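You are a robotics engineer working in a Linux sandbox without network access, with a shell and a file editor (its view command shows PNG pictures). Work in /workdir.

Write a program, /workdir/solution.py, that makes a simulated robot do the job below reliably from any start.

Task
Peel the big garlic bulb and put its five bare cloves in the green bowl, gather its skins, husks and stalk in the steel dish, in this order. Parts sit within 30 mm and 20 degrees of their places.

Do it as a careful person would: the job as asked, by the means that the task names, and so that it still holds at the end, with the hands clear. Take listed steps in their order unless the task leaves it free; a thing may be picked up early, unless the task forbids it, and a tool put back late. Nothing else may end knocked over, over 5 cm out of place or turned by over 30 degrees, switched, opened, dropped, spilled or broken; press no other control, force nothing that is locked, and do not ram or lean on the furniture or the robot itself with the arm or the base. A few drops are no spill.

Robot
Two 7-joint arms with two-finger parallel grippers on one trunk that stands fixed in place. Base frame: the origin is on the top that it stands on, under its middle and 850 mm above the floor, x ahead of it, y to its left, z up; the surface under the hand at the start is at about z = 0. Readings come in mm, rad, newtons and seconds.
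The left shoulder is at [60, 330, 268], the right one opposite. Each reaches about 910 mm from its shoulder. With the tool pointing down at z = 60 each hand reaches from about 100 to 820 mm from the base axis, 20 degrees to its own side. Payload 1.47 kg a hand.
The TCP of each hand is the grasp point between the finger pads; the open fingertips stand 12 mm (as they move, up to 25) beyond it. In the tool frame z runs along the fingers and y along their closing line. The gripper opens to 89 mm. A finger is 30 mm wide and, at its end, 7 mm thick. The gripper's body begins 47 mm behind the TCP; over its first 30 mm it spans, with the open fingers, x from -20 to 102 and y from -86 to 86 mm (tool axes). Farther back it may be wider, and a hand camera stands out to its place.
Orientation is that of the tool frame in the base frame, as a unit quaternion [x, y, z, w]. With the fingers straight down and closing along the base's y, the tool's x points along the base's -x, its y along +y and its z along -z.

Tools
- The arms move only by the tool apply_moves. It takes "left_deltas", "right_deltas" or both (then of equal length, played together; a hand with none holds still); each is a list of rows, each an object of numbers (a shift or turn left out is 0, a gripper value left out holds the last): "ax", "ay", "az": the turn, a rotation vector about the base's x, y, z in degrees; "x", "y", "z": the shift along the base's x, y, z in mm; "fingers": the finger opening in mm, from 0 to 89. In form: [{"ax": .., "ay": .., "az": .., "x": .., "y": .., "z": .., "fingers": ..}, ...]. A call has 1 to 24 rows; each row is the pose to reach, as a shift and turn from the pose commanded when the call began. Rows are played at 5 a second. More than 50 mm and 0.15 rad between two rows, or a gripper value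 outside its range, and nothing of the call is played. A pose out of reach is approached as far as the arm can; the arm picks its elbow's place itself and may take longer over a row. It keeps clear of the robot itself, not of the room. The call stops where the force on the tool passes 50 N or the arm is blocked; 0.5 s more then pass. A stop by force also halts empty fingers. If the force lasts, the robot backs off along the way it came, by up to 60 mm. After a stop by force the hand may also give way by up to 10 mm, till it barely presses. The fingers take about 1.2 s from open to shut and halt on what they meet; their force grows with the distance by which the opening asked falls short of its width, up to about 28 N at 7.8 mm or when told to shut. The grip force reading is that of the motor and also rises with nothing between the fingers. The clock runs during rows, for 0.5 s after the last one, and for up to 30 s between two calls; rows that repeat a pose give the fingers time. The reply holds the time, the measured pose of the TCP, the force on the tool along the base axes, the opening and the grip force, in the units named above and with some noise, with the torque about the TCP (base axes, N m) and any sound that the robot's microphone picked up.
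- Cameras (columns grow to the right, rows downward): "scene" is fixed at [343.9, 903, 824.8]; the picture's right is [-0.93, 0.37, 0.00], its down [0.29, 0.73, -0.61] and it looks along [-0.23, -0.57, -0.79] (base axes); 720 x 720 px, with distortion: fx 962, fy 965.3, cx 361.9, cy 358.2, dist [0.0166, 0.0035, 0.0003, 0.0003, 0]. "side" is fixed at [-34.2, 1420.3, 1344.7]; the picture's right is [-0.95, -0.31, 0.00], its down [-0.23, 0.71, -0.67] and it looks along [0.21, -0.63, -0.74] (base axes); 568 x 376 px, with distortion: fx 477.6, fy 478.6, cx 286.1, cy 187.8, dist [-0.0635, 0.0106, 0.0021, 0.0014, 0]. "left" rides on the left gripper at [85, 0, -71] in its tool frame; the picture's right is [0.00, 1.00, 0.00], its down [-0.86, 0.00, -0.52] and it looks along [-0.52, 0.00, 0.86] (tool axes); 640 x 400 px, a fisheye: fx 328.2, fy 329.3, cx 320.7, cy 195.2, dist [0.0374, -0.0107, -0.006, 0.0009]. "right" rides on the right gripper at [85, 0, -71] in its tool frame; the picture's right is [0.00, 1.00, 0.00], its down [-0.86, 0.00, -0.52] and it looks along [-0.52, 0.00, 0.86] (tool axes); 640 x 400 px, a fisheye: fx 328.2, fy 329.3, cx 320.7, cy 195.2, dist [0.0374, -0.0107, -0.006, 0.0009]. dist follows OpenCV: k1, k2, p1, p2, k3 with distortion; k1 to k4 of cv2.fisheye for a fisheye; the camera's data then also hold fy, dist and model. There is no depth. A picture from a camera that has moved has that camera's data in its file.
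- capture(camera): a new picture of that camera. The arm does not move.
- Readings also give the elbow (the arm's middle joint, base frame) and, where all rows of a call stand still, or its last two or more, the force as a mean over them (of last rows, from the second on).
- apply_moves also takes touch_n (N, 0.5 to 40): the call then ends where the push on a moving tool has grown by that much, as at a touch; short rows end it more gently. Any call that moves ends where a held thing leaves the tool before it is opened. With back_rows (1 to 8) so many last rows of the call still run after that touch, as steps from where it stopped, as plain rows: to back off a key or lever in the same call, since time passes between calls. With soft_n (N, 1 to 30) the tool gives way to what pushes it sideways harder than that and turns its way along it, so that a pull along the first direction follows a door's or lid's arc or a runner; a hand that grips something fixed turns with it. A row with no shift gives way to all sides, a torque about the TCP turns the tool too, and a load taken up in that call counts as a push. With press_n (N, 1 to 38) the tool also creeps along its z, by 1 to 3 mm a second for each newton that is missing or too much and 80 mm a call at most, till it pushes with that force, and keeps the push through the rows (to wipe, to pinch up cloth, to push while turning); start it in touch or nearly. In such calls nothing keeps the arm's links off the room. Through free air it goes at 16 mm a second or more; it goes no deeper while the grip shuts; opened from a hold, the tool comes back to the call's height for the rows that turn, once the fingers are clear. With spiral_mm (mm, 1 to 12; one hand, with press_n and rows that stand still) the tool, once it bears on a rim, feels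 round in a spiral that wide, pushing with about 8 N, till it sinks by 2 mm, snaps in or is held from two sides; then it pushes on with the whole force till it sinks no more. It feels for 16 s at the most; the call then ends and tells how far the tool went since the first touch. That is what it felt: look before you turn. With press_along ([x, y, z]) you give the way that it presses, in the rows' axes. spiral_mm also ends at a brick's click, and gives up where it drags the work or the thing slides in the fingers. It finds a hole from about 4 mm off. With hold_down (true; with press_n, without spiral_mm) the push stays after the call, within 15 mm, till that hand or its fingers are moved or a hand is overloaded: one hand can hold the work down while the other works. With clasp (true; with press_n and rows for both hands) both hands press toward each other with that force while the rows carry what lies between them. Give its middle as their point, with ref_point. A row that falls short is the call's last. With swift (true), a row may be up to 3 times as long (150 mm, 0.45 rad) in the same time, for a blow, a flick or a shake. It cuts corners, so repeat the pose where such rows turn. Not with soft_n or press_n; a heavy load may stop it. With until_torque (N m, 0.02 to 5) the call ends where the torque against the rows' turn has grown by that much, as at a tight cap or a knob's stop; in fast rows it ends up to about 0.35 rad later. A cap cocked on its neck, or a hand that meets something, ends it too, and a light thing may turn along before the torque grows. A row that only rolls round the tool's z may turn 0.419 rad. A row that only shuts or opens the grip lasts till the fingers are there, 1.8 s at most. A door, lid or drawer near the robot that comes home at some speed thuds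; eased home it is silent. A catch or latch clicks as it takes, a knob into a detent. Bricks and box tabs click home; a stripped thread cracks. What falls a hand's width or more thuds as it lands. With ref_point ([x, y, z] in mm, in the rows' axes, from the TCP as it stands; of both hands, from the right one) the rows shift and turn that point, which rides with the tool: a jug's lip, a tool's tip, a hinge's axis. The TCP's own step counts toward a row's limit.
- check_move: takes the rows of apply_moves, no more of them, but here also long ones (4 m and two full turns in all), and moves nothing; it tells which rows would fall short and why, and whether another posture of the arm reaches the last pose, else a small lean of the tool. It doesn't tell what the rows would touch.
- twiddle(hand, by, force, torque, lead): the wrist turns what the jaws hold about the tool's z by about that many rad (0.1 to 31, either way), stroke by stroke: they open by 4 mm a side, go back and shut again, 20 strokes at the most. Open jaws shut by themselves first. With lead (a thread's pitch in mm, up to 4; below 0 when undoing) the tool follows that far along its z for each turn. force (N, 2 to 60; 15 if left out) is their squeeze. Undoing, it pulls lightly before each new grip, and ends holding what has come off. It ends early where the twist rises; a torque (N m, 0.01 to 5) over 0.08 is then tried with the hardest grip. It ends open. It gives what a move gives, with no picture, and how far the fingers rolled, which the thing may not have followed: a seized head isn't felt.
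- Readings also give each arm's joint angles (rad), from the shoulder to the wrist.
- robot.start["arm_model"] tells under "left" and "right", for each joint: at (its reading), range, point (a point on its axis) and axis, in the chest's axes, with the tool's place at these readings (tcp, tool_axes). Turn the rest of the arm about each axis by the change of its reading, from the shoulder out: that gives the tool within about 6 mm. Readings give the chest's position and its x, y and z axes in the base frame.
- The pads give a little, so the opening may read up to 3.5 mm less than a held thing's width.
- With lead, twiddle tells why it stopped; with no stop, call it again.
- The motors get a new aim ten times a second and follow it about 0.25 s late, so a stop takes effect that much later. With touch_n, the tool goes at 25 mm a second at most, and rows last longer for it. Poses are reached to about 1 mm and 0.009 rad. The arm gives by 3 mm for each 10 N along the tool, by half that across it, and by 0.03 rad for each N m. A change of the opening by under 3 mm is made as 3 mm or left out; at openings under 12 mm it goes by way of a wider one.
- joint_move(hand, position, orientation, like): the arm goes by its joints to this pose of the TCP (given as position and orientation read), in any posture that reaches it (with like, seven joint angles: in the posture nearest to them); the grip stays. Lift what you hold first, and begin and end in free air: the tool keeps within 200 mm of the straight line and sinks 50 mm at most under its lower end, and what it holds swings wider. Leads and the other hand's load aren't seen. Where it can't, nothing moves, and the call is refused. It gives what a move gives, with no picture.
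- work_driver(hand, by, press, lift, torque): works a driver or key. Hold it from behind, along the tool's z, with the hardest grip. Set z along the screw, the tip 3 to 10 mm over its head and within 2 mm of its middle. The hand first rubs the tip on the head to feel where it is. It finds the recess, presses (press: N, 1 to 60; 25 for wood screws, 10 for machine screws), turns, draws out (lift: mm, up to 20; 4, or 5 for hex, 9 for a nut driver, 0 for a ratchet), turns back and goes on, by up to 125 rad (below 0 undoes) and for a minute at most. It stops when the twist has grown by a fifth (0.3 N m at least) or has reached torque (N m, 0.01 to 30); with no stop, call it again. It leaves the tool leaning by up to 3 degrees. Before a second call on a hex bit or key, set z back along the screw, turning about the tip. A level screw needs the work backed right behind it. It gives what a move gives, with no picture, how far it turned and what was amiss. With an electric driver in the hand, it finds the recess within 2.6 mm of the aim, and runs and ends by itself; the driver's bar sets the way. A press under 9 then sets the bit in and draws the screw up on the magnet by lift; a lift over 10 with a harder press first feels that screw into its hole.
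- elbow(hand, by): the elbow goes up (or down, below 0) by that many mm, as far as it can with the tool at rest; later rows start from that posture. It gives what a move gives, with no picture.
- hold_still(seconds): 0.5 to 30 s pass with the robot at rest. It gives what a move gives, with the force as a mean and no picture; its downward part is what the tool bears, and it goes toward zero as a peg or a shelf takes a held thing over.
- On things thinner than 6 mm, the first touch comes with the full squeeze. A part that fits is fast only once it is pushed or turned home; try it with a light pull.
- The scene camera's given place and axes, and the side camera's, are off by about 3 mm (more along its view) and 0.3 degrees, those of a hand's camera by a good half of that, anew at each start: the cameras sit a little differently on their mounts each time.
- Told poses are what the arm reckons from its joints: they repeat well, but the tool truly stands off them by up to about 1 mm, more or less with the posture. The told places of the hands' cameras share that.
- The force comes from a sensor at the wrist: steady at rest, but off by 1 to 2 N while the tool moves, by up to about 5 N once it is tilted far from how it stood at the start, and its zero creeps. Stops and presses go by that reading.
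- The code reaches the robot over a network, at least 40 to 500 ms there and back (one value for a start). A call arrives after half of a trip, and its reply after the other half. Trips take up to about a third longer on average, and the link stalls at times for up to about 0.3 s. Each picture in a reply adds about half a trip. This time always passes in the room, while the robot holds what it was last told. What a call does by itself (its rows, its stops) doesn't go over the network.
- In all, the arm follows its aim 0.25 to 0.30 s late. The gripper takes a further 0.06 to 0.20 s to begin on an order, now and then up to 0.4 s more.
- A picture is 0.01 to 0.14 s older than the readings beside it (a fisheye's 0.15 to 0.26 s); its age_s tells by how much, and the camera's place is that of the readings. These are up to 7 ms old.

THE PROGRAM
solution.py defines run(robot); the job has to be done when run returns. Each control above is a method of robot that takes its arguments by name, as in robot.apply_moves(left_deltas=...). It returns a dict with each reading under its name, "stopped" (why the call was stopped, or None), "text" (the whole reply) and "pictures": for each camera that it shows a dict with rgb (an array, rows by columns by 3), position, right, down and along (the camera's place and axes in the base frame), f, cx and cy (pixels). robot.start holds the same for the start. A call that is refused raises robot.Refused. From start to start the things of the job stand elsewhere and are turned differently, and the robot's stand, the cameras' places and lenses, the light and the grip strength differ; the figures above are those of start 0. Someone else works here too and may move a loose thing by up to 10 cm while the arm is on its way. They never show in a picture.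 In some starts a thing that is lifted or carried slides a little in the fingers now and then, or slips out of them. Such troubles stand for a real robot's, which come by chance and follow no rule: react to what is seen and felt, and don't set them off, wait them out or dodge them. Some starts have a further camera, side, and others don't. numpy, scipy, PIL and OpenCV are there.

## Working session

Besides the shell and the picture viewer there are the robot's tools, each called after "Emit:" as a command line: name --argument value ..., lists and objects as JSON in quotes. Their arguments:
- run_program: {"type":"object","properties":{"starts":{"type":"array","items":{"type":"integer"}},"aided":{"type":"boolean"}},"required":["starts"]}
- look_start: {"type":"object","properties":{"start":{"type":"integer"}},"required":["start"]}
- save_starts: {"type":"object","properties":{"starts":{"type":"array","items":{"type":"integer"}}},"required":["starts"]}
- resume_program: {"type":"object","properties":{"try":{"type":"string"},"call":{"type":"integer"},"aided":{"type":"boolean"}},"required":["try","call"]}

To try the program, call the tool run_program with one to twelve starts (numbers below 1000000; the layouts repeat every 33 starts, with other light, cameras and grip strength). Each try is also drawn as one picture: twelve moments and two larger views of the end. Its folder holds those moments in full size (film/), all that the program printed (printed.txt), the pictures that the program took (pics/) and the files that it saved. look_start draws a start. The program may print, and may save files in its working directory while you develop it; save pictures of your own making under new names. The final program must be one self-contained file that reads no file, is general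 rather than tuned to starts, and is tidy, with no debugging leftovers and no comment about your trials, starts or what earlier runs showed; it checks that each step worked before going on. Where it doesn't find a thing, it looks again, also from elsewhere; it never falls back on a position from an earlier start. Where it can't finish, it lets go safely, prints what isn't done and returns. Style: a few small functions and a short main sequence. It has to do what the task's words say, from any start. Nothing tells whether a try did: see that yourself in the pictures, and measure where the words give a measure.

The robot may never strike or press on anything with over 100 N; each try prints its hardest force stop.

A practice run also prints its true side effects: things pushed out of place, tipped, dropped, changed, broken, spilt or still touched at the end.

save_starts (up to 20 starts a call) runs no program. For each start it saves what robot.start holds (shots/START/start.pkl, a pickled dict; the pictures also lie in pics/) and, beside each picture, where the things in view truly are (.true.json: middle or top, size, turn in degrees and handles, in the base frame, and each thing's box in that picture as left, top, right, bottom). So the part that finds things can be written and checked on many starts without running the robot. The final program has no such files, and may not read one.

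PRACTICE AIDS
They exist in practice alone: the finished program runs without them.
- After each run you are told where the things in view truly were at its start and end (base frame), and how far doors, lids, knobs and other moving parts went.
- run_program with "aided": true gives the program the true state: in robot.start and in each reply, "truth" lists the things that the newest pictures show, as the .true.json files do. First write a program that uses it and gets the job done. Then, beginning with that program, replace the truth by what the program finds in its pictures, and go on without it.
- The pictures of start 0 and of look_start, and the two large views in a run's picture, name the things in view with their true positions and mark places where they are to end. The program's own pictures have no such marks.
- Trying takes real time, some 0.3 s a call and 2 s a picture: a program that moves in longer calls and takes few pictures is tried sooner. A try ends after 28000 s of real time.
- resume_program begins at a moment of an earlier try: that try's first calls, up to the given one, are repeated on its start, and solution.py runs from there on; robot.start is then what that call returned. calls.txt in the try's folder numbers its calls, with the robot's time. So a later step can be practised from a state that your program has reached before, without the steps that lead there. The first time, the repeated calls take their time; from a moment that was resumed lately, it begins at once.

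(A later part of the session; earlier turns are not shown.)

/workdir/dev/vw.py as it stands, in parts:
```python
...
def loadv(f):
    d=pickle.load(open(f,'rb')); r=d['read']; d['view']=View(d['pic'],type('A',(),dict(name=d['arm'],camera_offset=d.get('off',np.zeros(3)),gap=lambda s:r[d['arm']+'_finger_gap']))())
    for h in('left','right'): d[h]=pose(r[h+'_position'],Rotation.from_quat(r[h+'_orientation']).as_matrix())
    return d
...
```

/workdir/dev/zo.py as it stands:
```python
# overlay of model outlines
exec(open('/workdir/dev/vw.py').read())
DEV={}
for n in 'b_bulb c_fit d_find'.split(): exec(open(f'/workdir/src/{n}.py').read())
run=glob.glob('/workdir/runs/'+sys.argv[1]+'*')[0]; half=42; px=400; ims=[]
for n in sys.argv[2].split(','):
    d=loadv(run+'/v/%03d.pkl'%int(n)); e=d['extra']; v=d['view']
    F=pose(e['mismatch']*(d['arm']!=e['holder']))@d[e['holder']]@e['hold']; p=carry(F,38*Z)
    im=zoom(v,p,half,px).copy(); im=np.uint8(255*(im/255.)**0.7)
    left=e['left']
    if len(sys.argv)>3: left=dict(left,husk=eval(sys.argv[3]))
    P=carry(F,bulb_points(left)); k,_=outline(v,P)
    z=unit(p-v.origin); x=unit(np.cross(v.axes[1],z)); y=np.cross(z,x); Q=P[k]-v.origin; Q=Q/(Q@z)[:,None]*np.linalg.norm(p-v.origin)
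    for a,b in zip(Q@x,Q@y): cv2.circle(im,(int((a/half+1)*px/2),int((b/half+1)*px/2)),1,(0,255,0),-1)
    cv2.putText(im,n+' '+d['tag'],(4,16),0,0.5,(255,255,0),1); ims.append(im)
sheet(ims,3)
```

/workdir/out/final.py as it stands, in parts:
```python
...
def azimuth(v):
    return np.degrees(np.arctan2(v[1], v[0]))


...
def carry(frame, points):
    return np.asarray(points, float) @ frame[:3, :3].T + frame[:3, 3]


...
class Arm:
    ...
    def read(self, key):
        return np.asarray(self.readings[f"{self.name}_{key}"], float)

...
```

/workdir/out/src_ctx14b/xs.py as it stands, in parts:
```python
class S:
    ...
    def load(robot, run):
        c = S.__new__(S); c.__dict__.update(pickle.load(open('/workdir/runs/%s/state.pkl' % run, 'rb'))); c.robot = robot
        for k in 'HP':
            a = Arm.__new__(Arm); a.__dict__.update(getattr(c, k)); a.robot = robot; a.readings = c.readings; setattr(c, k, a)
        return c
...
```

```bash
cd /workdir; cat src/d_find.py src/e_room.py
```

```text
# ---------------------------------------------------------------- finding things on the counter

CELL = 2.0
BOWL_RADIUS, BOWL_HEIGHT = 76, 68
DISH_HALF, DISH_HEIGHT = np.array([100.0, 85.0]), 60
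BOARD_RADIUS, BOARD_HEIGHT = 72, 8
LEAST_AREAS = {"clove": 200, "skin": 500, "husk": 280, "stalk": 280}
# A piece's points are its plan, origin is its angle on the bulb, failed lists the closing directions that missed it.
Piece = namedtuple("Piece", "kind place points origin failed", defaults=[None, ()])


def patch(centre, half_x, half_y):
    """A grid of points on the counter."""
    grid = np.mgrid[-half_x:half_x + 1:CELL, -half_y:half_y + 1:CELL, 0:1]
    return np.moveaxis(grid[..., 0], 0, -1) + centre * (X + Y)


def ramp(value, low, high):
    return np.clip((value - low) / (high - low), 0, 1)


def tints(logs):
    """Brightness, and how much red and blue there is beside green; all as logarithms."""
    return logs.mean(-1), logs[..., 0] - logs[..., 1], logs[..., 2] - logs[..., 1]


def green(logs):
    level, red, blue = tints(logs)
    return ramp(-red, 0.1, 0.18) * ramp(-blue, 0.03, 0.1) * ramp(level, 3.5, 3.9)


def purple(logs):
    level, red, blue = tints(logs)
    return ramp(red, 0.04, 0.14) * ramp(blue, -0.12, -0.04) * ramp(blue - red, 0.25, 0.1) * ramp(level, 3.5, 3.9)


def pale(logs):
    level, red, _ = tints(logs)
    return ramp(level, 4.2, 4.5) * ramp(abs(red), 0.2, 0.13)


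def grey(logs):
    level, red, _ = tints(logs)
    return ramp(level, 3.9, 4.2) * ramp(abs(red), 0.13, 0.07)


def yellow(logs):
    return ramp(-tints(logs)[2], 0.13, 0.19)


def cream(logs):
    return pale(logs) * ramp(-tints(logs)[2], 0.1, 0.17)


def wooden(logs):
    _, red, blue = tints(logs)
    return ramp(red, 0.1, 0.18) * ramp(red - blue, 0.35, 0.5)


def plan(views, points, measure, hidden=False):
    """The measure of the colours at these points, as a mean over the views that show them."""
    maps = np.where(hidden, np.nan, [measure(view.colours(points)) for view in views])
    return (np.nansum(maps, 0) / np.maximum(np.isfinite(maps).sum(0), 1)).astype(np.float32)


def mean_over(image, shape):
    return cv2.filter2D(image.astype(np.float32), -1, np.float32(shape / shape.sum()), borderType=cv2.BORDER_CONSTANT)


def ring(inner, outer):
    reach = np.linalg.norm(patch(0, outer, outer), axis=-1)
    return (reach >= inner) & (reach <= outer)


def best_place(grid, score, least):
    index = np.unravel_index(score.argmax(), score.shape)
    DEV['score'] = score[index]  #DEV
    return pose(grid[index]) if score[index] > least else None


def find_bowl(views, grid):
    greens = plan(views, grid + BOWL_HEIGHT * Z, green)
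    return best_place(grid, mean_over(greens, ring(0, BOWL_RADIUS)) - mean_over(greens, ring(BOWL_RADIUS, 96)), 0.35)


def find_bulb(views, grid):
    """A pale round body with purple tabs over it, on a wooden board."""
    body, tabs = plan(views, grid + 28 * Z, pale), plan(views, grid + 55 * Z, purple)
    round_ = mean_over(np.maximum(body, tabs), ring(0, 28)) - mean_over(body, ring(36, 50))
    return best_place(grid, round_ * np.minimum(mean_over(tabs, ring(0, 16)), 0.25), 0.05)


def dish_distance(points):
    """How far points lie outside the dish's rim, in its own frame."""
    over = abs(points[..., :2]) - (DISH_HALF - 20)
    return np.linalg.norm(np.maximum(over, 0), axis=-1) + np.minimum(over.max(-1), 0) - 20


def edge_runs(logs):
    """Edge strength as a complex number whose angle is twice the edge's."""
    level = cv2.GaussianBlur(logs.mean(-1), (0, 0), 0.8)
    slope = cv2.Sobel(level, -1, 0, 1) / 8 + 1j * cv2.Sobel(level, -1, 1, 0) / 8
    return slope ** 2 * (abs(slope) ** 2 + 0.05 ** 2) ** -1


def find_dish(views, grid):
    """The pose at which the dish's rim lies on edges along all four of its sides."""
    runs = [plan(views, grid + DISH_HEIGHT * Z, lambda logs: part(edge_runs(logs))) for part in (np.real, np.imag)]
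    scores = {}
    for angle in range(0, 180, 5):
        local = carry(turn(-angle * Z), patch(0, 130, 130))
        rim = np.exp(-(dish_distance(local) / 3) ** 2)
        along = runs[0] * np.cos(np.radians(2 * angle)) + runs[1] * np.sin(np.radians(2 * angle))
        straight = abs(local[..., :2]) < DISH_HALF - 20
        sides = [(1 - 2 * axis) * mean_over(along, rim * (sign * local[..., axis] > 0) * straight[..., 1 - axis])
                 for axis in (0, 1) for sign in (1, -1)]
        scores[angle] = (np.mean(sides, 0) + np.min(sides, 0)) / 2
    angle = max(scores, key=lambda angle: scores[angle].max())
    place = best_place(grid, scores[angle], 0.17)
    return None if place is None else place @ turn(angle * Z)


def bright(view, grid):
    """How far the colours there stand out from the dark counter, without being the board's or the bowl's.
    Yellow counts extra, for a clove's shaded side."""
    logs = view.colours(grid)
    counter = min(view.counter_level, np.nanmedian(np.append(logs[..., 0], view.counter_level)))
    return ramp(logs[..., 0] + 0.4 * yellow(logs) - counter, 0.3, 0.8) * (1 - wooden(logs)) * (1 - green(logs))


def blobs(mask, seen, thickness):
    """The mask's parts that lie wholly in the seen region; parts with several cores that thick are split up."""
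    labels, count = ndimage.label(ndimage.binary_opening(mask, np.ones((2, 2))))
    areas = np.bincount(labels.ravel()) * CELL ** 2
    for number in np.setdiff1d(range(1, count + 1), labels[~ndimage.binary_erosion(seen, iterations=2)]):
        if 200 < areas[number] < 5000:
            blob = labels == number
            cores = ndimage.label(ndimage.distance_transform_edt(blob) * CELL > thickness / 2, np.ones((3, 3)))[0]
            owner = cores[tuple(ndimage.distance_transform_edt(cores == 0, return_indices=True)[1])]
            yield from (blob & (owner == core) for core in np.unique(owner[blob]))


def is_glare(votes, faintest, blob):
    """Glare has no sharp outline: in its faintest view it is little brighter than its surroundings in their darkest."""
    around = abs(ndimage.distance_transform_edt(~blob) * CELL - 9) < 3
    DEV['glare'] = [round(float(x), 2) for x in (faintest[blob].mean(), np.nan_to_num(votes[:, around], nan=1).mean(1).min())]  #DEV
    return faintest[blob].mean() - np.nan_to_num(votes[:, around], nan=1).mean(1).min() < 0.56


def find_pieces(views, grid, hidden):
    """The loose parts of the garlic: purple husks, and what is bright in all views: cream cloves, pale skins, stalk."""
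    votes = np.array([bright(view, grid + 10 * Z) for view in views])
    seen = np.isfinite(votes).sum(0) > 1
    shown = np.where(hidden, np.nan, votes)
    faintest = np.fmin.reduce(shown) * (np.isfinite(shown).sum(0) > 1)
    husks = ndimage.binary_closing(plan(views, grid + 7 * Z, purple, hidden) > 0.35, ring(0, 4))
    solid = (faintest > 0.5) & ~ndimage.binary_dilation(husks, ring(0, 4))
    creamy = mean_over(solid * (plan(views, grid + 10 * Z, yellow, hidden) - 0.5), ring(0, 8)) > 0
    pieces = []
    for sort, mask, thickness in (("husk", husks, 18), ("clove", solid & creamy, 13), ("skin", solid & ~creamy, 22)):
        for blob in blobs(mask, seen, thickness):
            points = grid[blob]
            width, length = np.sqrt(12 * np.linalg.eigvalsh(np.cov(points[:, :2].T)))
            kind = "stalk" if sort == "skin" and length > max(4 * width, 45) else sort
            DEV['glare'] = []  #DEV
            if len(points) * CELL ** 2 > LEAST_AREAS[kind] and (kind == "husk" or not is_glare(votes, faintest, blob)):
                belly = np.average(points, 0, ndimage.distance_transform_edt(blob)[blob] ** (4 * (kind == "husk")))
                pieces.append(Piece(kind, belly, points))
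                DEV.setdefault('feats', {})[tuple(belly)] = [int(len(points) * CELL ** 2), int(length), int(width), round(float(plan(views, points[None] + 10 * Z, yellow).mean()), 2)] + DEV['glare'] + [np.linalg.norm(belly - points.mean(0))]  #DEV
    return pieces


def whole_skin(views, place):
    """The skin that lies near a place, shaded parts included: of its ways to rest, the one that fits the views best."""
    def cover(view, brightness, points):
        shadow = view.origin + (points + place - view.origin) * view.origin[2] / (view.origin[2] - points[:, 2:])
        silhouette = np.histogram2d(*(shadow - place)[:, :2].T, bins=np.arange(-71, 72, CELL))[0] > 0
        return cv2.filter2D(brightness, -1, np.float32(silhouette), borderType=cv2.BORDER_CONSTANT)

    grid, shell = patch(place, 70, 70), np.vstack([BODIES["skin"], TABS["skin"]])[::3]
    maps = [np.float32(np.nan_to_num(bright(view, grid) - 0.6)) for view in views]
    near, fits = np.linalg.norm(grid - place, axis=-1) < 28, []
    for pitch, angle in product((88, 27, -90, -160), range(0, 360, 10)):
        points = carry(turn(angle * Z) @ turn(pitch * Y), shell - shell.mean(0))
        score = sum(cover(*pair, points - points[:, 2].min() * Z) for pair in zip(views, maps))[near]
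        fits.append((score.max(), grid[near][score.argmax()], points[::9] * (X + Y)))
    DEV['fits'] = [round(float(max(f[0] for f in fits[36 * k:36 * k + 36]))) for k in range(4)]  #DEV
    _, middle, points = max(fits, key=lambda fit: fit[0])
    return Piece("skin", middle, middle + points)


def bulb_pose(views, rough):
    """The pose of the standing bulb: its place from its outline, its turn from where it shows grey and purple."""
    def likeness(view, angle):
        placed = carry(frame @ turn(angle * Z), points)
        shown = draw(view, placed)[0]
        shown = shown[shown >= 0]
        logs = view.colours(placed[None, shown])[0]
        return np.nansum(np.where(shown < len(husks), purple(logs), grey(logs)) - 0.5)

    husks, skins = (np.vstack([carry(turn(angle * Z), shapes[kind][::2])
                               for angle in ANGLES[kind] for shapes in (BODIES, TABS)]) for kind in ("husk", "skin"))
    points = np.vstack([husks, skins, BODIES["stalk"]])
    body = np.vstack([BODIES["stalk"], BODIES["skin"], BODIES["skin"] * (-1, -1, 1)])
    shift, _ = fit_outlines([(view, None) for view in views], body, lambda shift, shot: pose([*shift, 0]) @ rough,
                            np.full(2, 6.0), (7, 5, 3, 2, 1.5))
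    frame = pose([*shift, 0]) @ rough
    angle = max(range(0, 360, 3), key=lambda angle: sum(likeness(view, angle) for view in views))
    return frame @ turn(angle * Z)


# ---------------------------------------------------------------- the counter and the room on it

FINDERS = {"bulb": find_bulb, "bowl": find_bowl, "dish": find_dish}
COUNTS = {"clove": 5, "skin": 2, "husk": 5, "stalk": 1}
VESSELS = {"clove": "bowl", "skin": "dish", "husk": "dish", "stalk": "dish"}
HEIGHTS = {"bowl": BOWL_HEIGHT, "dish": DISH_HEIGHT}
RADII = {"clove": 20, "skin": 33, "husk": 25, "stalk": 44, "bulb": 32}
VANTAGES = ([(350, 400, 330), (350, 130, 330)], [(290, 560, 380), (370, 260, 400)], [(220, 620, 300), (330, 60, 280)])
WHOLE = patch(260 * X, 330, 760)


def block(low, high):
    return np.mgrid[tuple(slice(a, b, 1j * ((b - a) // 10 + 2)) for a, b in zip(low, high))].reshape(3, -1).T


def hand_points(opening):
    """Points that fill the fingers, the gripper's body and its camera, in the tool's frame."""
    half, tip = opening / 2, tip_reach(opening)
    finger = np.vstack([block((-15, half, tip - 11), (15, half + 7, tip)),
                        block((-15, half, -22), (15, half + 14, tip - 11)),
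                        block((-15, half, -47), (15, half + 45, -22))])
    return np.vstack([finger, finger * (1, -1, 1), block((-22, -52, -125), (22, 52, -47)),
                      block((-56, -30, -122), (-32, 30, -85)), block((22, -22, -102), (108, 22, -68))])


def disc(centre, radius):
    return patch(centre, radius, radius)[ring(0, radius)]


def apart(a, b):
    return np.linalg.norm((a - b)[..., :2], axis=-1)


def alike(a, b, within=25):
    return a.kind == b.kind and apart(a.place, b.place) < within


def views_over(arm, place):
    """Look at a place from above, from one side after another or from as near to that as the arm gets.
    Yields the views so far, from the second on."""
    views = []
    for side in (60, -60, -150, 150):
        with suppress(GiveUp):
            arm.travel(aloft(arm.over(place * (X + Y), side) @ pose(-175 * Z)))
        views.append(arm.look())
        if len(views) > 1:
            yield views


class Counter:
    """What stands and lies on the counter."""

    def __init__(self, arms):
        self.arms = arms
        self.poses, self.boards, self.loose, self.foreign = {}, [], [], []
        self.wood = np.zeros((0, 3))
        self.gathered, self.unsure = dict.fromkeys(VESSELS, 0), False

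    def place(self, name):
        return self.poses[name][:3, 3]

    def nearest(self, place):
        return min(self.arms, key=lambda arm: arm.distance(place))

    def other(self, arm):
        return self.arms[arm is self.arms[0]]

    def free_arm(self, place, toward=None):
        """The arm nearest to a place, with the other one out of its way. Where both reach it well, the one
        nearest to where the thing is to go."""
        shared = toward is not None and all(NEAR < arm.distance(place) < FAR for arm in self.arms)
        arm, other = sorted(self.arms, key=lambda arm: arm.distance(toward if shared else place))
        other.park()
        return arm

    def survey(self, vantages):
        views = []
        for arm in sorted(self.arms, key=lambda arm: -arm.side * arm.aim[1, 3]):
            arm.park()
        for arm in self.arms:
            for x, y, z in vantages:
                arm.travel(downward([x, y * arm.side, z], 0) @ turn(5 * Y))
                views.append(arm.look())
            arm.park()
        return views

    def search(self, *names):
        """Find these things anywhere, from other vantages if need be. Returns the views that showed them."""
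        DEV['tag'] = 'survey'  #DEV
        for vantages in VANTAGES:
            views = self.survey(vantages)
            found = {name: FINDERS[name](views, WHOLE) for name in names}
            log('search', {k: None if v is None else np.round(v[:2, 3]).tolist() for k, v in found.items()})  #DEV
            if all(frame is not None for frame in found.values()):
                self.poses.update(found)
                return views
        raise GiveUp("the " + " and the ".join(name for name in names if found[name] is None) + " can't be seen")

    def locate(self, arm, name):
        """Find a thing again from right above, following it if it has been moved. Returns the views."""
        for _ in range(4):
            DEV['tag'] = name  #DEV
            last = self.place(name)
            for views in views_over(arm, last):
                found = FINDERS[name](views, patch(last, 240, 240))
                dev_found(name, found, last)  #DEV
                if found is not None:
                    self.poses[name] = found
                    break
            else:
                self.search(name)
            if found is not None and apart(found[:3, 3], last) < 25:
                return views
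        raise GiveUp(f"the {name} doesn't stay in one place")

    def outside(self, name, points):
        """How far points lie outside the rim of the bowl or the dish."""
        if name == "bowl":
            return apart(points, self.place(name)) - BOWL_RADIUS
        return dish_distance(carry(np.linalg.inv(self.poses[name]), points))

    def meeting_place(self):
        """A place in the air where both hands can work, as far from the vessels as need be."""
        places = [np.array([350.0, y, 112]) for y in sorted(range(-100, 101, 20), key=abs)]
        return max(places, key=lambda place: min(self.outside("bowl", place), self.outside("dish", place), 90))

    def spots(self, kind, arm, toward, usable=lambda spot: True):
        """Places where that arm can put such a thing down: the roomy ones first, and of those the nearest to a point.
        Places from which it would take both arms to get it to its vessel count as less roomy."""
        spots = np.array([(x, y, 0.0) for y in range(-480, 481, 10) for x in range(160, 401, 10)])
        spots = spots[np.argsort(apart(spots, np.array(toward)))]
        reach = [apart(spots, other.base) > NEAR + 30 for other in self.arms] + [apart(spots, arm.base) < FAR - 20]
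        spots = np.array(list(filter(usable, spots[np.all(reach, axis=0)])))
        room = [self.outside(name, spots) - 22 for name in HEIGHTS]
        room += [apart(spots, board) - BOARD_RADIUS for board in self.boards]
        room += [apart(spots, piece.place) - RADII[piece.kind] for piece in self.loose + self.foreign]
        room = np.minimum(np.min(room, axis=0) - RADII[kind], 18)
        if kind in VESSELS:
            room -= 15 * (apart(spots, self.nearest(self.place(VESSELS[kind])).base) > FAR - 20)
        return spots[np.argsort(-room, kind="stable")][:max((room > 0).sum(), 50)]

    def clearest(self, choices, target=None):
        """Of (points, answer) pairs, the first answer whose points keep well clear of everything, else the best.
        A piece to be gripped is no obstacle, nor is the board that it may lie on."""
        rims = {name: patch(self.place(name), 130, 130) for name in HEIGHTS}
        things = [(rims[name][abs(self.outside(name, rims[name])) < 1], HEIGHTS[name]) for name in HEIGHTS]
        things += [(disc(board, BOARD_RADIUS), BOARD_HEIGHT) for board in self.boards if target is None]
        things += [(piece.points, 28) for piece in self.loose + self.foreign if piece is not target]
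        tree = spatial.cKDTree(np.vstack([points + z * Z for points, height in things for z in range(height, 0, -10)]))
        best = -np.inf, None
        for points, answer in choices:
            low = points[points[:, 2] < 90]
            gap = min(tree.query(low, distance_upper_bound=20)[0].min(initial=20),
                      (FRONT + 135 - points[:, 0].max()) / 2,
                      *(apart(points, arm.base).min() - 80 for arm in self.arms))
            best = max(best, (gap, answer), key=lambda pair: pair[0])
            if gap > 10:
                break
        DEV['gap'] = best[0]  #DEV
        if best[1] is None:
            raise GiveUp("there is no room within reach")
        return best[1]

    def home(self, kind, place):
        return self.outside(VESSELS[kind], place) < -15

    def note(self, kind, place, origin=None):
        """A piece has left the fingers over that place. If that was high over its vessel, it may have missed it."""
        if self.home(kind, place):
            self.gathered[kind] += 1
            self.unsure |= place[2] > BOWL_HEIGHT + 25
        else:
            self.loose.append(Piece(kind, place * (X + Y), disc(place, RADII[kind] // 2 * 2), origin))

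    def missing(self, kind):
        return max(COUNTS[kind] - self.gathered[kind], 0)

    def remote(self, piece):
        """Whether it lies away from the work, where other things are kept."""
        return abs(piece.place[1]) > 505 and min(self.outside(name, piece.place) for name in HEIGHTS) > 80

    def record(self, seen):
        """Note pieces that have been seen, in place of those that were thought to lie there."""
        seen = [new._replace(failed=next((old.failed for old in self.loose if alike(old, new)), ())) for new in seen]
        self.loose = [old for old in self.loose if not any(alike(old, new) for new in seen)] + seen

    def hides(self, view, grid, into_bowl):
        """The places of a grid that the vessels hide from that view."""
        sight = (view.origin - grid) / view.origin[2]
        over = {name: np.array([self.outside(name, grid + share * HEIGHTS[name] * sight) < 0 for share in (0, 0.5, 1)])
                for name in HEIGHTS}
        return (over["bowl"] | over["dish"]).any(0) & ~(over["bowl"].all(0) & into_bowl)

    def strays(self, views, grid, into_bowl=False):
        """The pieces that the views show on the counter, or also in the bowl, and that were not there at the start."""
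        return [piece for piece in find_pieces(views, grid, [self.hides(view, grid, into_bowl) for view in views])
                if 0 < piece.place[0] < 480 and self.nearest(piece.place).distance(piece.place) > 80
                and apart(piece.place, 0) > 130 and all(apart(piece.place, other.place) > 30 for other in self.foreign)]

    def look_for(self, arm, wanted):
        """Look closely where a piece should lie and note what lies about. Returns it, if it is there."""
        DEV['tag'] = 'piece'  #DEV
        grid = patch(wanted.place, 140, 140)
        self.loose = [piece for piece in self.loose if apart(piece.place, wanted.place) > 30]
        for views in views_over(arm, wanted.place):
            seen = self.strays(views, grid, self.outside("bowl", wanted.place) < 0)
            seen.sort(key=lambda piece: (piece.kind != wanted.kind, apart(piece.place, wanted.place)))
            if seen and alike(seen[0], wanted, 30):
                dev_pieces(wanted, seen)  #DEV
                self.record(seen[1:] + [whole_skin(views, seen[0].place) if wanted.kind == "skin" else seen[0]])
                self.wood = grid[ndimage.binary_opening(plan(views, grid + BOARD_HEIGHT * Z, wooden) > 0.4, ring(0, 6))]
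                return self.loose[-1]
            self.record(seen)
        dev_pieces(wanted, seen)  #DEV
        return None

    def take_stock(self):
        """Survey the counter, and look closely at whatever lies there unaccounted for."""
        DEV['tag'] = 'stock'  #DEV
        views = self.survey(VANTAGES[0])
        for name in HEIGHTS:
            found = FINDERS[name](views, patch(self.place(name), 240, 240))
            if found is None or apart(found[:3, 3], self.place(name)) > 25:
                log('   stock: vessel', name, None if found is None else found[:2, 3])  #DEV
                self.locate(self.free_arm(self.place(name)), name)
        for piece in (piece for some in (views, views[:2], views[2:]) for piece in self.strays(some, WHOLE)):
            if not self.remote(piece) and not any(alike(piece, other) for other in self.loose):
                self.look_for(self.free_arm(piece.place), piece)
        log('stock', [(p.kind, np.round(p.place[:2]).tolist()) for p in self.loose], self.gathered)  #DEV

    def comb(self, kind, found):
        """Look into the bowl, then all over the counter from that kind's vessel outward, till something is found."""
        vessel = self.place(VESSELS[kind])
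        places = [np.array([x, y, 0.0]) for x in (190, 370) for y in range(-450, 451, 180)]
        places.sort(key=lambda place: (self.nearest(place) is not self.nearest(vessel), apart(place, vessel)))
        for place in [self.place("bowl")] + places:
            self.look_for(self.free_arm(place), Piece(kind, place, None))
            if found():
                return
        self.unsure = False
```

```bash
cd /workdir; cat dev/vw.py; cat > dev/he.py <<'E'
# he.py run a b : true parts in the model's frame (hold before the fit)
exec(open('/workdir/dev/vw.py').read())
run=glob.glob('/workdir/runs/'+sys.argv[1]+'*')[0]
for n in range(int(sys.argv[2]),int(sys.argv[3])+1):
    d=loadv(run+'/v/%03d.pkl'%n); e=d['extra']
    if not isinstance(e,dict): continue
    F=np.linalg.inv(d[e['holder']]@e['hold'])
    o=[]
    for t in d['truth']:
        if 'garlic' in t['name'] and 'board' not in t['name']:
            p=carry(F,t['centre'])
            if np.linalg.norm(p)<90: o.append('%s%s'%(t['name'].split()[-1][:2], '[%.1f,%.1f,%.1f]'%tuple(p) if 'stalk' in t['name'] else '[a%.0f r%.1f z%.1f]'%(azimuth(p)%360,np.hypot(*p[:2]),p[2])))
    print(n,d['arm'][0],d['tag'],' '.join(sorted(o)))
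E
python3 dev/he.py 125_start9930 11 48 | cut -c1-330
```

```text
import sys,pickle,glob,numpy as np,cv2
exec(open('/workdir/src/a_base.py').read())
def loadv(f):
    d=pickle.load(open(f,'rb')); r=d['read']; d['view']=View(d['pic'],type('A',(),dict(name=d['arm'],camera_offset=d.get('off',np.zeros(3)),gap=lambda s:r[d['arm']+'_finger_gap']))())
    for h in('left','right'): d[h]=pose(r[h+'_position'],Rotation.from_quat(r[h+'_orientation']).as_matrix())
    return d
def zoom(v,p,half=40,px=400):
    z=unit(p-v.origin); x=unit(np.cross(v.axes[1],z)); y=np.cross(z,x); g=np.linspace(-half,half,px)
    P=p+g[None,:,None]*x+g[:,None,None]*y
    return cv2.remap(v.rgb,v.project(P).astype(np.float32),None,cv2.INTER_CUBIC)
def sheet(ims,cols,name='out/m.png'):
    ims=list(ims)
    while len(ims)%cols: ims.append(np.zeros_like(ims[0]))
    cv2.imwrite('/workdir/'+name,np.vstack([np.hstack(ims[i:i+cols]) for i in range(0,len(ims),cols)])[...,::-1])
11 r cal hu[a155 r17.0 z37.6] hu[a232 r18.8 z37.6] hu[a25 r18.1 z37.4] hu[a314 r19.7 z37.6] hu[a89 r16.7 z37.4] sk[a179 r15.0 z31.4] sk[a5 r16.5 z31.7] st[0.8,0.7,51.7]
12 l cal hu[a155 r17.0 z37.6] hu[a232 r18.8 z37.6] hu[a25 r18.1 z37.4] hu[a314 r19.7 z37.6] hu[a89 r16.7 z37.4] sk[a179 r15.0 z31.4] sk[a5 r16.5 z31.7] st[0.8,0.7,51.7]
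13 r aim-skin-0 hu[a158 r17.9 z37.4] hu[a23 r17.0 z37.1] hu[a230 r20.1 z37.6] hu[a310 r19.8 z37.7] hu[a92 r16.7 z37.3] sk[a181 r15.7 z31.1] sk[a359 r15.7 z31.3] st[0.0,-0.3,52.0]
14 l aim-skin-0 hu[a158 r17.9 z37.4] hu[a23 r17.0 z37.1] hu[a230 r20.1 z37.6] hu[a310 r19.8 z37.7] hu[a92 r16.7 z37.3] sk[a181 r15.7 z31.1] sk[a359 r15.7 z31.3] st[0.0,-0.3,52.0]
15 r aim-skin-0 hu[a148 r17.1 z38.3] hu[a22 r19.0 z38.2] hu[a227 r18.0 z38.0] hu[a311 r20.0 z38.2] hu[a82 r17.1 z37.9] sk[a0 r16.4 z31.9] sk[a172 r14.6 z32.4] st[1.5,0.8,52.1]
16 l aim-skin-0 hu[a148 r17.1 z38.3] hu[a22 r19.0 z38.2] hu[a227 r18.0 z38.0] hu[a311 r20.0 z38.2] hu[a82 r17.1 z37.9] sk[a0 r16.4 z31.9] sk[a172 r14.6 z32.4] st[1.5,0.8,52.1]
17 r aim-skin-0 hu[a148 r17.3 z38.1] hu[a19 r18.5 z37.7] hu[a224 r18.6 z38.1] hu[a308 r19.0 z37.4] hu[a82 r17.2 z37.5] sk[a1 r16.6 z30.1] sk[a168 r15.0 z32.2] st[1.4,0.9,51.7]
18 l aim-skin-0 hu[a148 r17.3 z38.1] hu[a19 r18.5 z37.7] hu[a224 r18.6 z38.1] hu[a308 r19.0 z37.4] hu[a82 r17.2 z37.5] sk[a1 r16.6 z30.1] sk[a168 r15.0 z32.2] st[1.4,0.9,51.7]
19 r aim-skin-0 hu[a147 r17.7 z39.0] hu[a18 r18.3 z39.1] hu[a222 r18.6 z38.2] hu[a307 r19.3 z38.7] hu[a81 r16.8 z39.5] sk[a176 r69.4 z-45.3] sk[a3 r15.7 z32.0] st[0.2,0.4,53.3]
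20 l aim-skin-0 cl[a147 r15.8 z27.7] cl[a307 r17.7 z26.7] cl[a81 r16.0 z27.0] hu[a147 r17.7 z39.0] hu[a18 r18.3 z39.1] hu[a222 r18.6 z38.2] hu[a307 r19.3 z38.7] hu[a81 r16.8 z39.5] sk[a176 r69.4 z-45.3] sk[a3 r15.7 z32.0] st[0.2,0.4,53.3]
21 r aim-skin-180 cl[a148 r15.9 z26.9] cl[a221 r17.8 z26.8] cl[a301 r18.1 z27.4] cl[a83 r15.5 z26.7] hu[a148 r17.5 z39.0] hu[a15 r17.2 z38.9] hu[a219 r20.1 z38.3] hu[a301 r19.4 z38.2] hu[a84 r16.4 z38.4] sk[a358 r72.6 z-44.3] st[-0.1,0.2,53.3]
22 l aim-skin-180 cl[a148 r15.9 z26.9] cl[a221 r17.8 z26.8] cl[a301 r18.1 z27.4] cl[a83 r15.5 z26.7] hu[a148 r17.5 z39.0] hu[a15 r17.2 z38.9] hu[a219 r20.1 z38.3] hu[a301 r19.4 z38.2] hu[a84 r16.4 z38.4] sk[a358 r72.6 z-44.3] st[-0.1,0.2,53.3]
23 r sight cl[a163 r16.8 z26.2] cl[a301 r18.6 z26.5] cl[a94 r13.0 z26.3] hu[a16 r15.3 z37.0] hu[a160 r18.1 z38.3] hu[a227 r21.6 z38.5] hu[a302 r19.7 z37.7] hu[a94 r15.2 z37.9] sk[a179 r73.0 z-44.7] st[-0.8,-1.6,52.1]
24 l sight cl[a163 r16.8 z26.2] cl[a301 r18.6 z26.5] cl[a94 r13.0 z26.3] hu[a16 r15.3 z37.0] hu[a160 r18.1 z38.3] hu[a227 r21.6 z38.5] hu[a302 r19.7 z37.7] hu[a94 r15.2 z37.9] sk[a179 r73.0 z-44.7] st[-0.8,-1.6,52.1]
25 r bears-skin-0 cl[a146 r15.9 z25.2] cl[a307 r18.0 z25.5] cl[a79 r15.9 z25.7] hu[a145 r16.8 z36.9] hu[a17 r17.9 z37.2] hu[a221 r18.6 z36.6] hu[a306 r19.4 z37.6] hu[a82 r16.7 z37.4] sk[a174 r67.9 z-47.8] st[1.0,0.3,51.5]
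26 r bears-skin-180 cl[a144 r14.9 z25.7] cl[a223 r16.4 z25.5] cl[a309 r18.1 z25.7] cl[a78 r16.2 z25.7] hu[a144 r16.7 z37.7] hu[a18 r18.8 z38.2] hu[a222 r18.2 z37.4] hu[a308 r19.4 z37.9] hu[a79 r17.0 z37.4] sk[a358 r75.5 z-43.9] st[1.4,0.6,51.5]
27 r aim-husk-162 cl[a142 r15.1 z25.2] cl[a221 r16.1 z24.9] cl[a309 r17.9 z25.1] cl[a78 r16.3 z26.0] hu[a145 r16.4 z37.2] hu[a19 r18.6 z37.1] hu[a221 r18.7 z36.8] hu[a307 r19.3 z37.3] hu[a78 r17.1 z37.6] sk[a341 r75.2 z-44.7] st[0.5,0.6,51.4]
28 l aim-husk-162 cl[a142 r15.1 z25.2] cl[a221 r16.1 z24.9] cl[a309 r17.9 z25.1] cl[a78 r16.3 z26.0] hu[a145 r16.4 z37.2] hu[a19 r18.6 z37.1] hu[a221 r18.7 z36.8] hu[a307 r19.3 z37.3] hu[a78 r17.1 z37.6] sk[a341 r75.2 z-44.7] st[0.5,0.6,51.4]
29 r aim-husk-90 cl[a10 r18.5 z22.9] cl[a143 r13.5 z22.4] cl[a231 r16.8 z21.7] cl[a310 r20.8 z23.2] cl[a71 r15.7 z22.6] hu[a12 r20.2 z35.0] hu[a144 r15.1 z35.7] hu[a228 r18.0 z33.3] hu[a310 r21.8 z34.1] hu[a73 r16.2 z33.8] sk[a272 r70.9 z-49.6] st[2.2,-0.4,48.4]
30 l aim-husk-90 cl[a10 r18.5 z22.9] cl[a145 r13.2 z21.5] cl[a231 r16.8 z21.7] cl[a309 r21.2 z22.4] hu[a11 r20.2 z34.1] hu[a144 r15.1 z35.7] hu[a228 r18.0 z33.3] hu[a310 r21.8 z34.1] hu[a73 r16.2 z33.8] sk[a272 r70.9 z-49.6] st[2.2,-0.4,48.4]
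31 r aim-husk-18 cl[a143 r13.5 z22.6] cl[a308 r20.2 z22.6] cl[a69 r15.4 z24.3] hu[a11 r19.8 z35.8] hu[a143 r15.6 z36.5] hu[a226 r17.7 z33.6] hu[a305 r21.2 z35.0] hu[a74 r16.6 z37.7] sk[a193 r62.0 z-53.8] st[1.9,-1.1,48.8]
32 l aim-husk-18 cl[a143 r13.5 z22.6] cl[a308 r20.2 z22.6] cl[a69 r15.4 z24.3] hu[a11 r19.8 z35.8] hu[a143 r15.6 z36.5] hu[a226 r17.7 z33.6] hu[a305 r21.2 z35.0] hu[a74 r16.6 z37.7] sk[a193 r62.0 z-53.8] st[1.9,-1.1,48.8]
33 r aim-husk-306 cl[a129 r13.1 z19.3] cl[a16 r21.6 z22.0] cl[a226 r12.7 z18.7] cl[a316 r19.5 z20.4] hu[a134 r15.0 z32.7] hu[a14 r21.3 z35.4] hu[a225 r16.1 z29.5] hu[a312 r21.0 z31.9] hu[a70 r18.9 z34.7] sk[a110 r70.3 z-51.6] st[2.6,0.3,46.2]
34 l aim-husk-306 cl[a129 r13.1 z19.3] cl[a16 r21.6 z22.0] cl[a226 r12.7 z18.7] cl[a316 r19.5 z20.4] hu[a134 r15.0 z32.7] hu[a14 r21.3 z35.4] hu[a225 r16.1 z29.5] hu[a312 r21.0 z31.9] hu[a70 r18.9 z34.7] sk[a110 r70.3 z-51.6] st[2.6,0.3,46.2]
35 r aim-husk-306 cl[a143 r13.1 z20.6] cl[a225 r17.1 z20.4] cl[a303 r20.1 z20.9] cl[a9 r18.1 z21.0] hu[a10 r18.7 z34.6] hu[a142 r15.2 z34.1] hu[a225 r18.3 z31.5] hu[a303 r21.6 z32.5] hu[a72 r17.2 z33.6] sk[a110 r66.6 z-53.3] st[1.4,-1.1,46.5]
36 l aim-husk-306 cl[a142 r13.5 z19.7] cl[a225 r17.1 z20.4] cl[a303 r20.1 z20.9] cl[a9 r18.1 z21.0] hu[a10 r18.7 z34.6] hu[a145 r15.5 z34.0] hu[a225 r18.3 z31.5] hu[a303 r21.6 z32.5] hu[a72 r17.2 z33.6] sk[a110 r66.6 z-53.3] st[1.4,-1.1,46.5]
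38 r aim-husk-234 cl[a111 r11.6 z18.9] cl[a315 r22.4 z20.9] cl[a8 r24.0 z21.7] hu[a121 r13.5 z31.7] hu[a229 r13.8 z30.1] hu[a58 r20.3 z33.1] hu[a8 r23.9 z35.4] st[5.4,0.9,45.5]
39 l aim-husk-234 cl[a111 r11.6 z18.9] cl[a315 r22.4 z20.9] cl[a8 r24.0 z21.7] hu[a121 r13.5 z31.7] hu[a229 r13.8 z30.1] hu[a55 r20.2 z33.3] hu[a8 r23.9 z35.4] st[5.4,0.9,45.5]
40 r sight cl[a1 r18.5 z24.4] cl[a138 r12.5 z23.9] cl[a298 r21.1 z25.2] cl[a59 r14.4 z24.0] hu[a1 r20.3 z37.9] hu[a136 r15.2 z36.8] hu[a206 r19.6 z36.8] hu[a62 r16.5 z36.9] sk[a177 r58.1 z-46.0] st[2.5,-1.4,49.4]
41 l sight cl[a1 r18.5 z24.4] cl[a223 r17.0 z24.5] cl[a298 r21.1 z25.2] cl[a59 r14.4 z24.0] hu[a1 r20.3 z37.9] hu[a136 r15.2 z36.8] hu[a206 r19.6 z36.8] hu[a62 r16.5 z36.9] sk[a177 r58.1 z-46.0] st[2.5,-1.4,49.4]
42 r bears-husk-162 cl[a0 r14.0 z24.9] cl[a208 r20.1 z26.8] cl[a283 r18.3 z25.0] cl[a78 r13.5 z24.0] hu[a141 r18.0 z39.2] hu[a197 r23.4 z38.9] hu[a2 r15.7 z37.6] hu[a74 r15.4 z37.6] sk[a339 r75.2 z-36.7] st[-1.1,-0.3,51.4]
43 r bears-husk-90 cl[a143 r16.8 z25.6] cl[a210 r21.1 z25.9] cl[a282 r18.4 z25.3] cl[a360 r13.7 z24.4] cl[a79 r13.1 z24.6] hu[a142 r17.7 z39.0] hu[a199 r23.0 z39.1] hu[a3 r16.3 z37.9] hu[a74 r15.2 z37.5] sk[a270 r71.5 z-38.6] st[-1.1,-0.7,50.9]
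44 r bears-husk-18 cl[a210 r20.6 z26.5] cl[a283 r18.4 z25.6] cl[a359 r13.6 z24.4] cl[a80 r13.2 z24.4] hu[a144 r18.4 z39.3] hu[a198 r23.7 z38.6] hu[a359 r15.6 z38.2] hu[a75 r15.4 z36.8] sk[a196 r68.3 z-40.8] st[-0.9,-0.2,51.2]
45 r bears-husk-306 cl[a208 r21.6 z26.8] cl[a282 r18.0 z25.4] cl[a360 r13.2 z24.7] cl[a80 r13.3 z24.9] hu[a143 r19.3 z38.8] hu[a360 r15.5 z37.7] hu[a77 r15.2 z37.9] sk[a120 r69.1 z-40.6] st[-1.8,-0.6,50.8]
46 r bears-husk-234 cl[a143 r17.4 z25.7] cl[a2 r13.5 z24.5] cl[a207 r20.9 z26.4] cl[a282 r18.0 z25.4] cl[a77 r13.5 z25.2] hu[a142 r18.8 z38.7] hu[a2 r15.6 z38.1] hu[a75 r15.7 z37.0] sk[a48 r73.9 z-38.1] st[-1.4,0.1,51.3]
47 r aim-husk-162 cl[a144 r17.1 z25.5] cl[a2 r13.4 z24.5] cl[a208 r20.5 z26.6] cl[a284 r18.1 z26.0] cl[a78 r13.6 z24.2] hu[a142 r18.6 z38.9] hu[a3 r16.0 z37.8] hu[a77 r15.5 z37.2] sk[a340 r75.3 z-36.7] st[-1.5,-0.1,51.1]
48 l aim-husk-162 cl[a144 r17.1 z25.5] cl[a2 r13.4 z24.5] cl[a208 r20.5 z26.6] cl[a284 r18.1 z26.0] cl[a78 r13.6 z24.2] hu[a142 r18.6 z38.9] hu[a3 r16.0 z37.8] hu[a77 r15.5 z37.2] sk[a340 r75.3 z-36.7] st[-1.5,-0.1,51.1]
```

```bash
cd /workdir; python3 dev/zo.py 125_start9930 27,28,29,30,31,32; grep -h "^   fit" runs/12[0-5]*/log.txt | grep -v ', .*, .*, .*, .*, .*, .*, ' | wc -l
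```

```text
332
```

View /workdir/out/m.png

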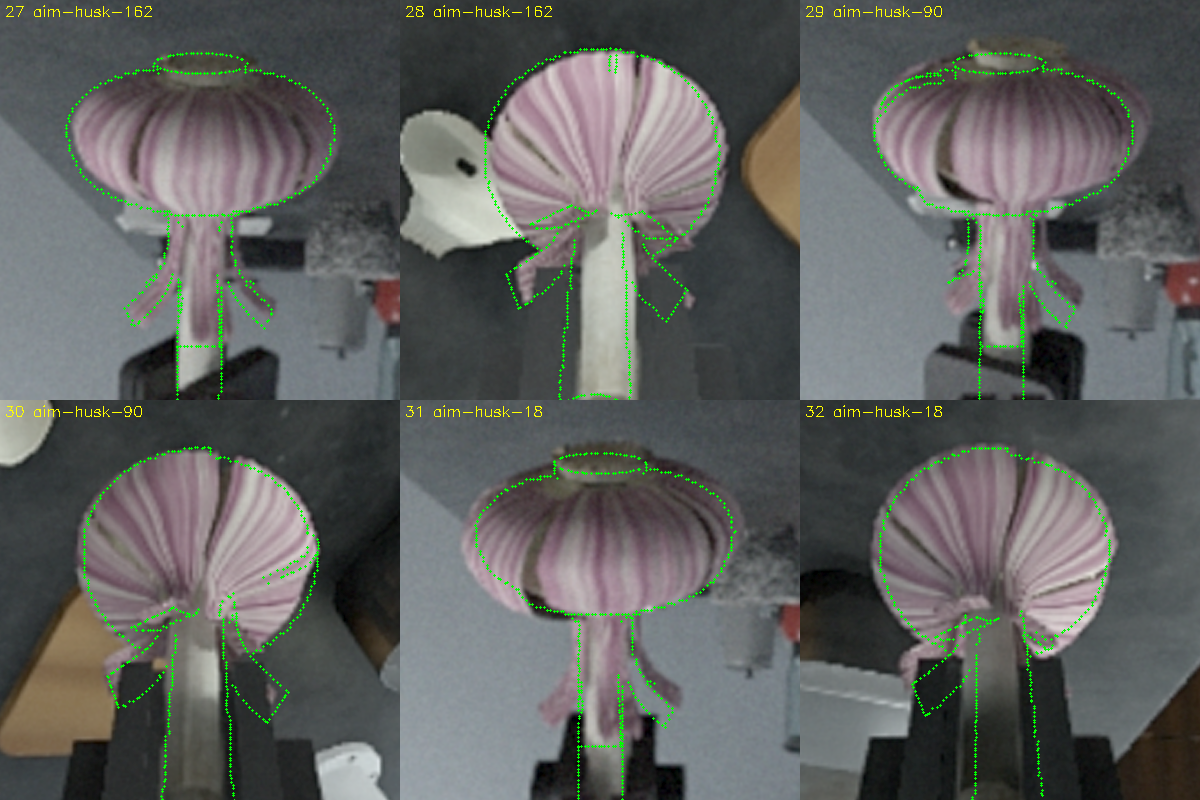

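```bash
cd /workdir; ls dev; ls runs | tail -60 | tr '\n' ' '; nproc; python3 - <<'E'
import pickle,numpy as np
d=pickle.load(open('/workdir/runs/125_start9930/v/027.pkl','rb'))
for t in d['truth']: print({k:(np.round(v,1).tolist() if not isinstance(v,(str,dict,list)) else v) for k,v in t.items()})
E
```

```text
bk.py
bp.py
bp2.py
bp3.py
bp4.py
bp5.py
bp6.py
bw.py
c1.py
c2.py
cfg.py
cg.py
cl.py
e1.py
e10.py
e11.py
e12.py
e13.py
e14.py
e15.py
e16.py
e17.py
e18.py
e19.py
e2.py
e20.py
e21.py
e22.py
e23.py
e24.py
e25.py
e26.py
e27.py
e28.py
e29.py
e3.py
e4.py
e5.py
e6.py
e7.py
e8.py
e9.py
f1.py
f2.py
fk.py
fl.sh
fp.py
g1.py
gl.py
h0.py
h1.py
h10.py
h2.py
h3.py
h4.py
h5.py
h6.py
h7.py
h8.py
h9.py
he.py
ik.py
ik2.py
ik3.py
kin.py
lib.py
lost.py
ls_starts.py
mm.py
mont.py
p.py
p1.py
pm.py
rep.py
s1.py
sk.py
st.py
stuck.py
t1.py
t2.py
t3.py
t4.py
t5.py
tab.py
tl.py
u1.py
u2.py
unused.py
vw.py
ws.py
xl.py
xx.py
yl.sh
zo.py
zs.py
106_start3314 106_start3319 106_start3322 106_start3326 107_start3308 108_start3308 109_start3300 109_start3319 109_start3322 109_start3325 110_start3300 110_start3308 110_start3319 110_start3322 110_start3326 110_start6601 111_start3326 111_start6603 111_start6606 111_start6607 111_start6609 111_start6610 112_start6611 112_start6616 112_start6623 113_start6616 114_start6616 115_start6616 116_start6609 116_start6612 116_start6613 116_start6615 116_start6616 116_start6626 117_start6615 118_start6615 119_start6615 120_start6620 120_start6621 120_start6624 120_start6627 120_start6628 120_start6629 121_start6631 121_start6632 121_start6635 121_start6642 121_start6648 121_start6650 122_start6648 123_start6648 124_start6632 125_start9900 125_start9904 125_start9907 125_start9913 125_start9919 125_start9923 125_start9925 125_start9930 2
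{'name': 'bowl', 'centre': [194.0, 133.0, 34.0], 'size': [152.0, 150.0, 68.0], 'yaw': 101.0, 'tilt': 0, 'foot_top_z': [0.0, 68.0]}
{'name': 'big garlic clove', 'centre': [335.0, -3.0, 114.0], 'size': [26.0, 21.0, 26.0], 'yaw': 101.0, 'tilt': 30, 'foot_top_z': [95.0, 132.0]}
{'name': 'big garlic clove', 'centre': [346.0, -14.0, 120.0], 'size': [22.0, 25.0, 26.0], 'yaw': 101.0, 'tilt': 30, 'foot_top_z': [103.0, 138.0]}
{'name': 'big garlic clove', 'centre': [365.0, -9.0, 117.0], 'size': [22.0, 23.0, 26.0], 'yaw': 101.0, 'tilt': 30, 'foot_top_z': [100.0, 135.0]}
{'name': 'big garlic clove', 'centre': [361.0, 11.0, 105.0], 'size': [22.0, 23.0, 26.0], 'yaw': 101.0, 'tilt': 30, 'foot_top_z': [88.0, 123.0]}
{'name': 'steel dish', 'centre': [302.0, -310.0, 30.0], 'size': [200.0, 170.0, 60.0], 'yaw': -111.0, 'tilt': 0, 'foot_top_z': [0.0, 60.0]}
{'name': 'purple garlic husk', 'centre': [340.0, 17.0, 115.0], 'size': [22.0, 29.0, 52.0], 'yaw': 101.0, 'tilt': 30, 'foot_top_z': [86.0, 145.0]}
{'name': 'purple garlic husk', 'centre': [334.0, 3.0, 124.0], 'size': [30.0, 20.0, 52.0], 'yaw': 101.0, 'tilt': 30, 'foot_top_z': [93.0, 155.0]}
{'name': 'purple garlic husk', 'centre': [346.0, -9.0, 131.0], 'size': [22.0, 29.0, 52.0], 'yaw': 101.0, 'tilt': 30, 'foot_top_z': [102.0, 160.0]}
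{'name': 'purple garlic husk', 'centre': [367.0, -4.0, 128.0], 'size': [25.0, 25.0, 52.0], 'yaw': 101.0, 'tilt': 30, 'foot_top_z': [98.0, 158.0]}
{'name': 'purple garlic husk', 'centre': [362.0, 18.0, 115.0], 'size': [25.0, 25.0, 52.0], 'yaw': 101.0, 'tilt': 30, 'foot_top_z': [85.0, 145.0]}
{'name': 'big garlic skin', 'centre': [403.0, -477.0, 15.0], 'size': [31.0, 58.0, 44.0], 'yaw': -149.0, 'tilt': 90, 'foot_top_z': [0.0, 31.0]}
{'name': 'big garlic skin', 'centre': [354.0, 26.0, 14.0], 'size': [31.0, 58.0, 44.0], 'yaw': -86.0, 'tilt': 85, 'foot_top_z': [-3.0, 31.0]}
{'name': 'big garlic stalk', 'centre': [350.0, 12.0, 135.0], 'size': [18.0, 18.0, 88.0], 'yaw': 101.0, 'tilt': 30, 'foot_top_z': [92.0, 178.0]}
{'name': 'little garlic board', 'centre': [209.0, -94.0, 4.0], 'size': [110.0, 110.0, 8.0], 'yaw': 84.0, 'tilt': 0, 'foot_top_z': [0.0, 8.0]}
```

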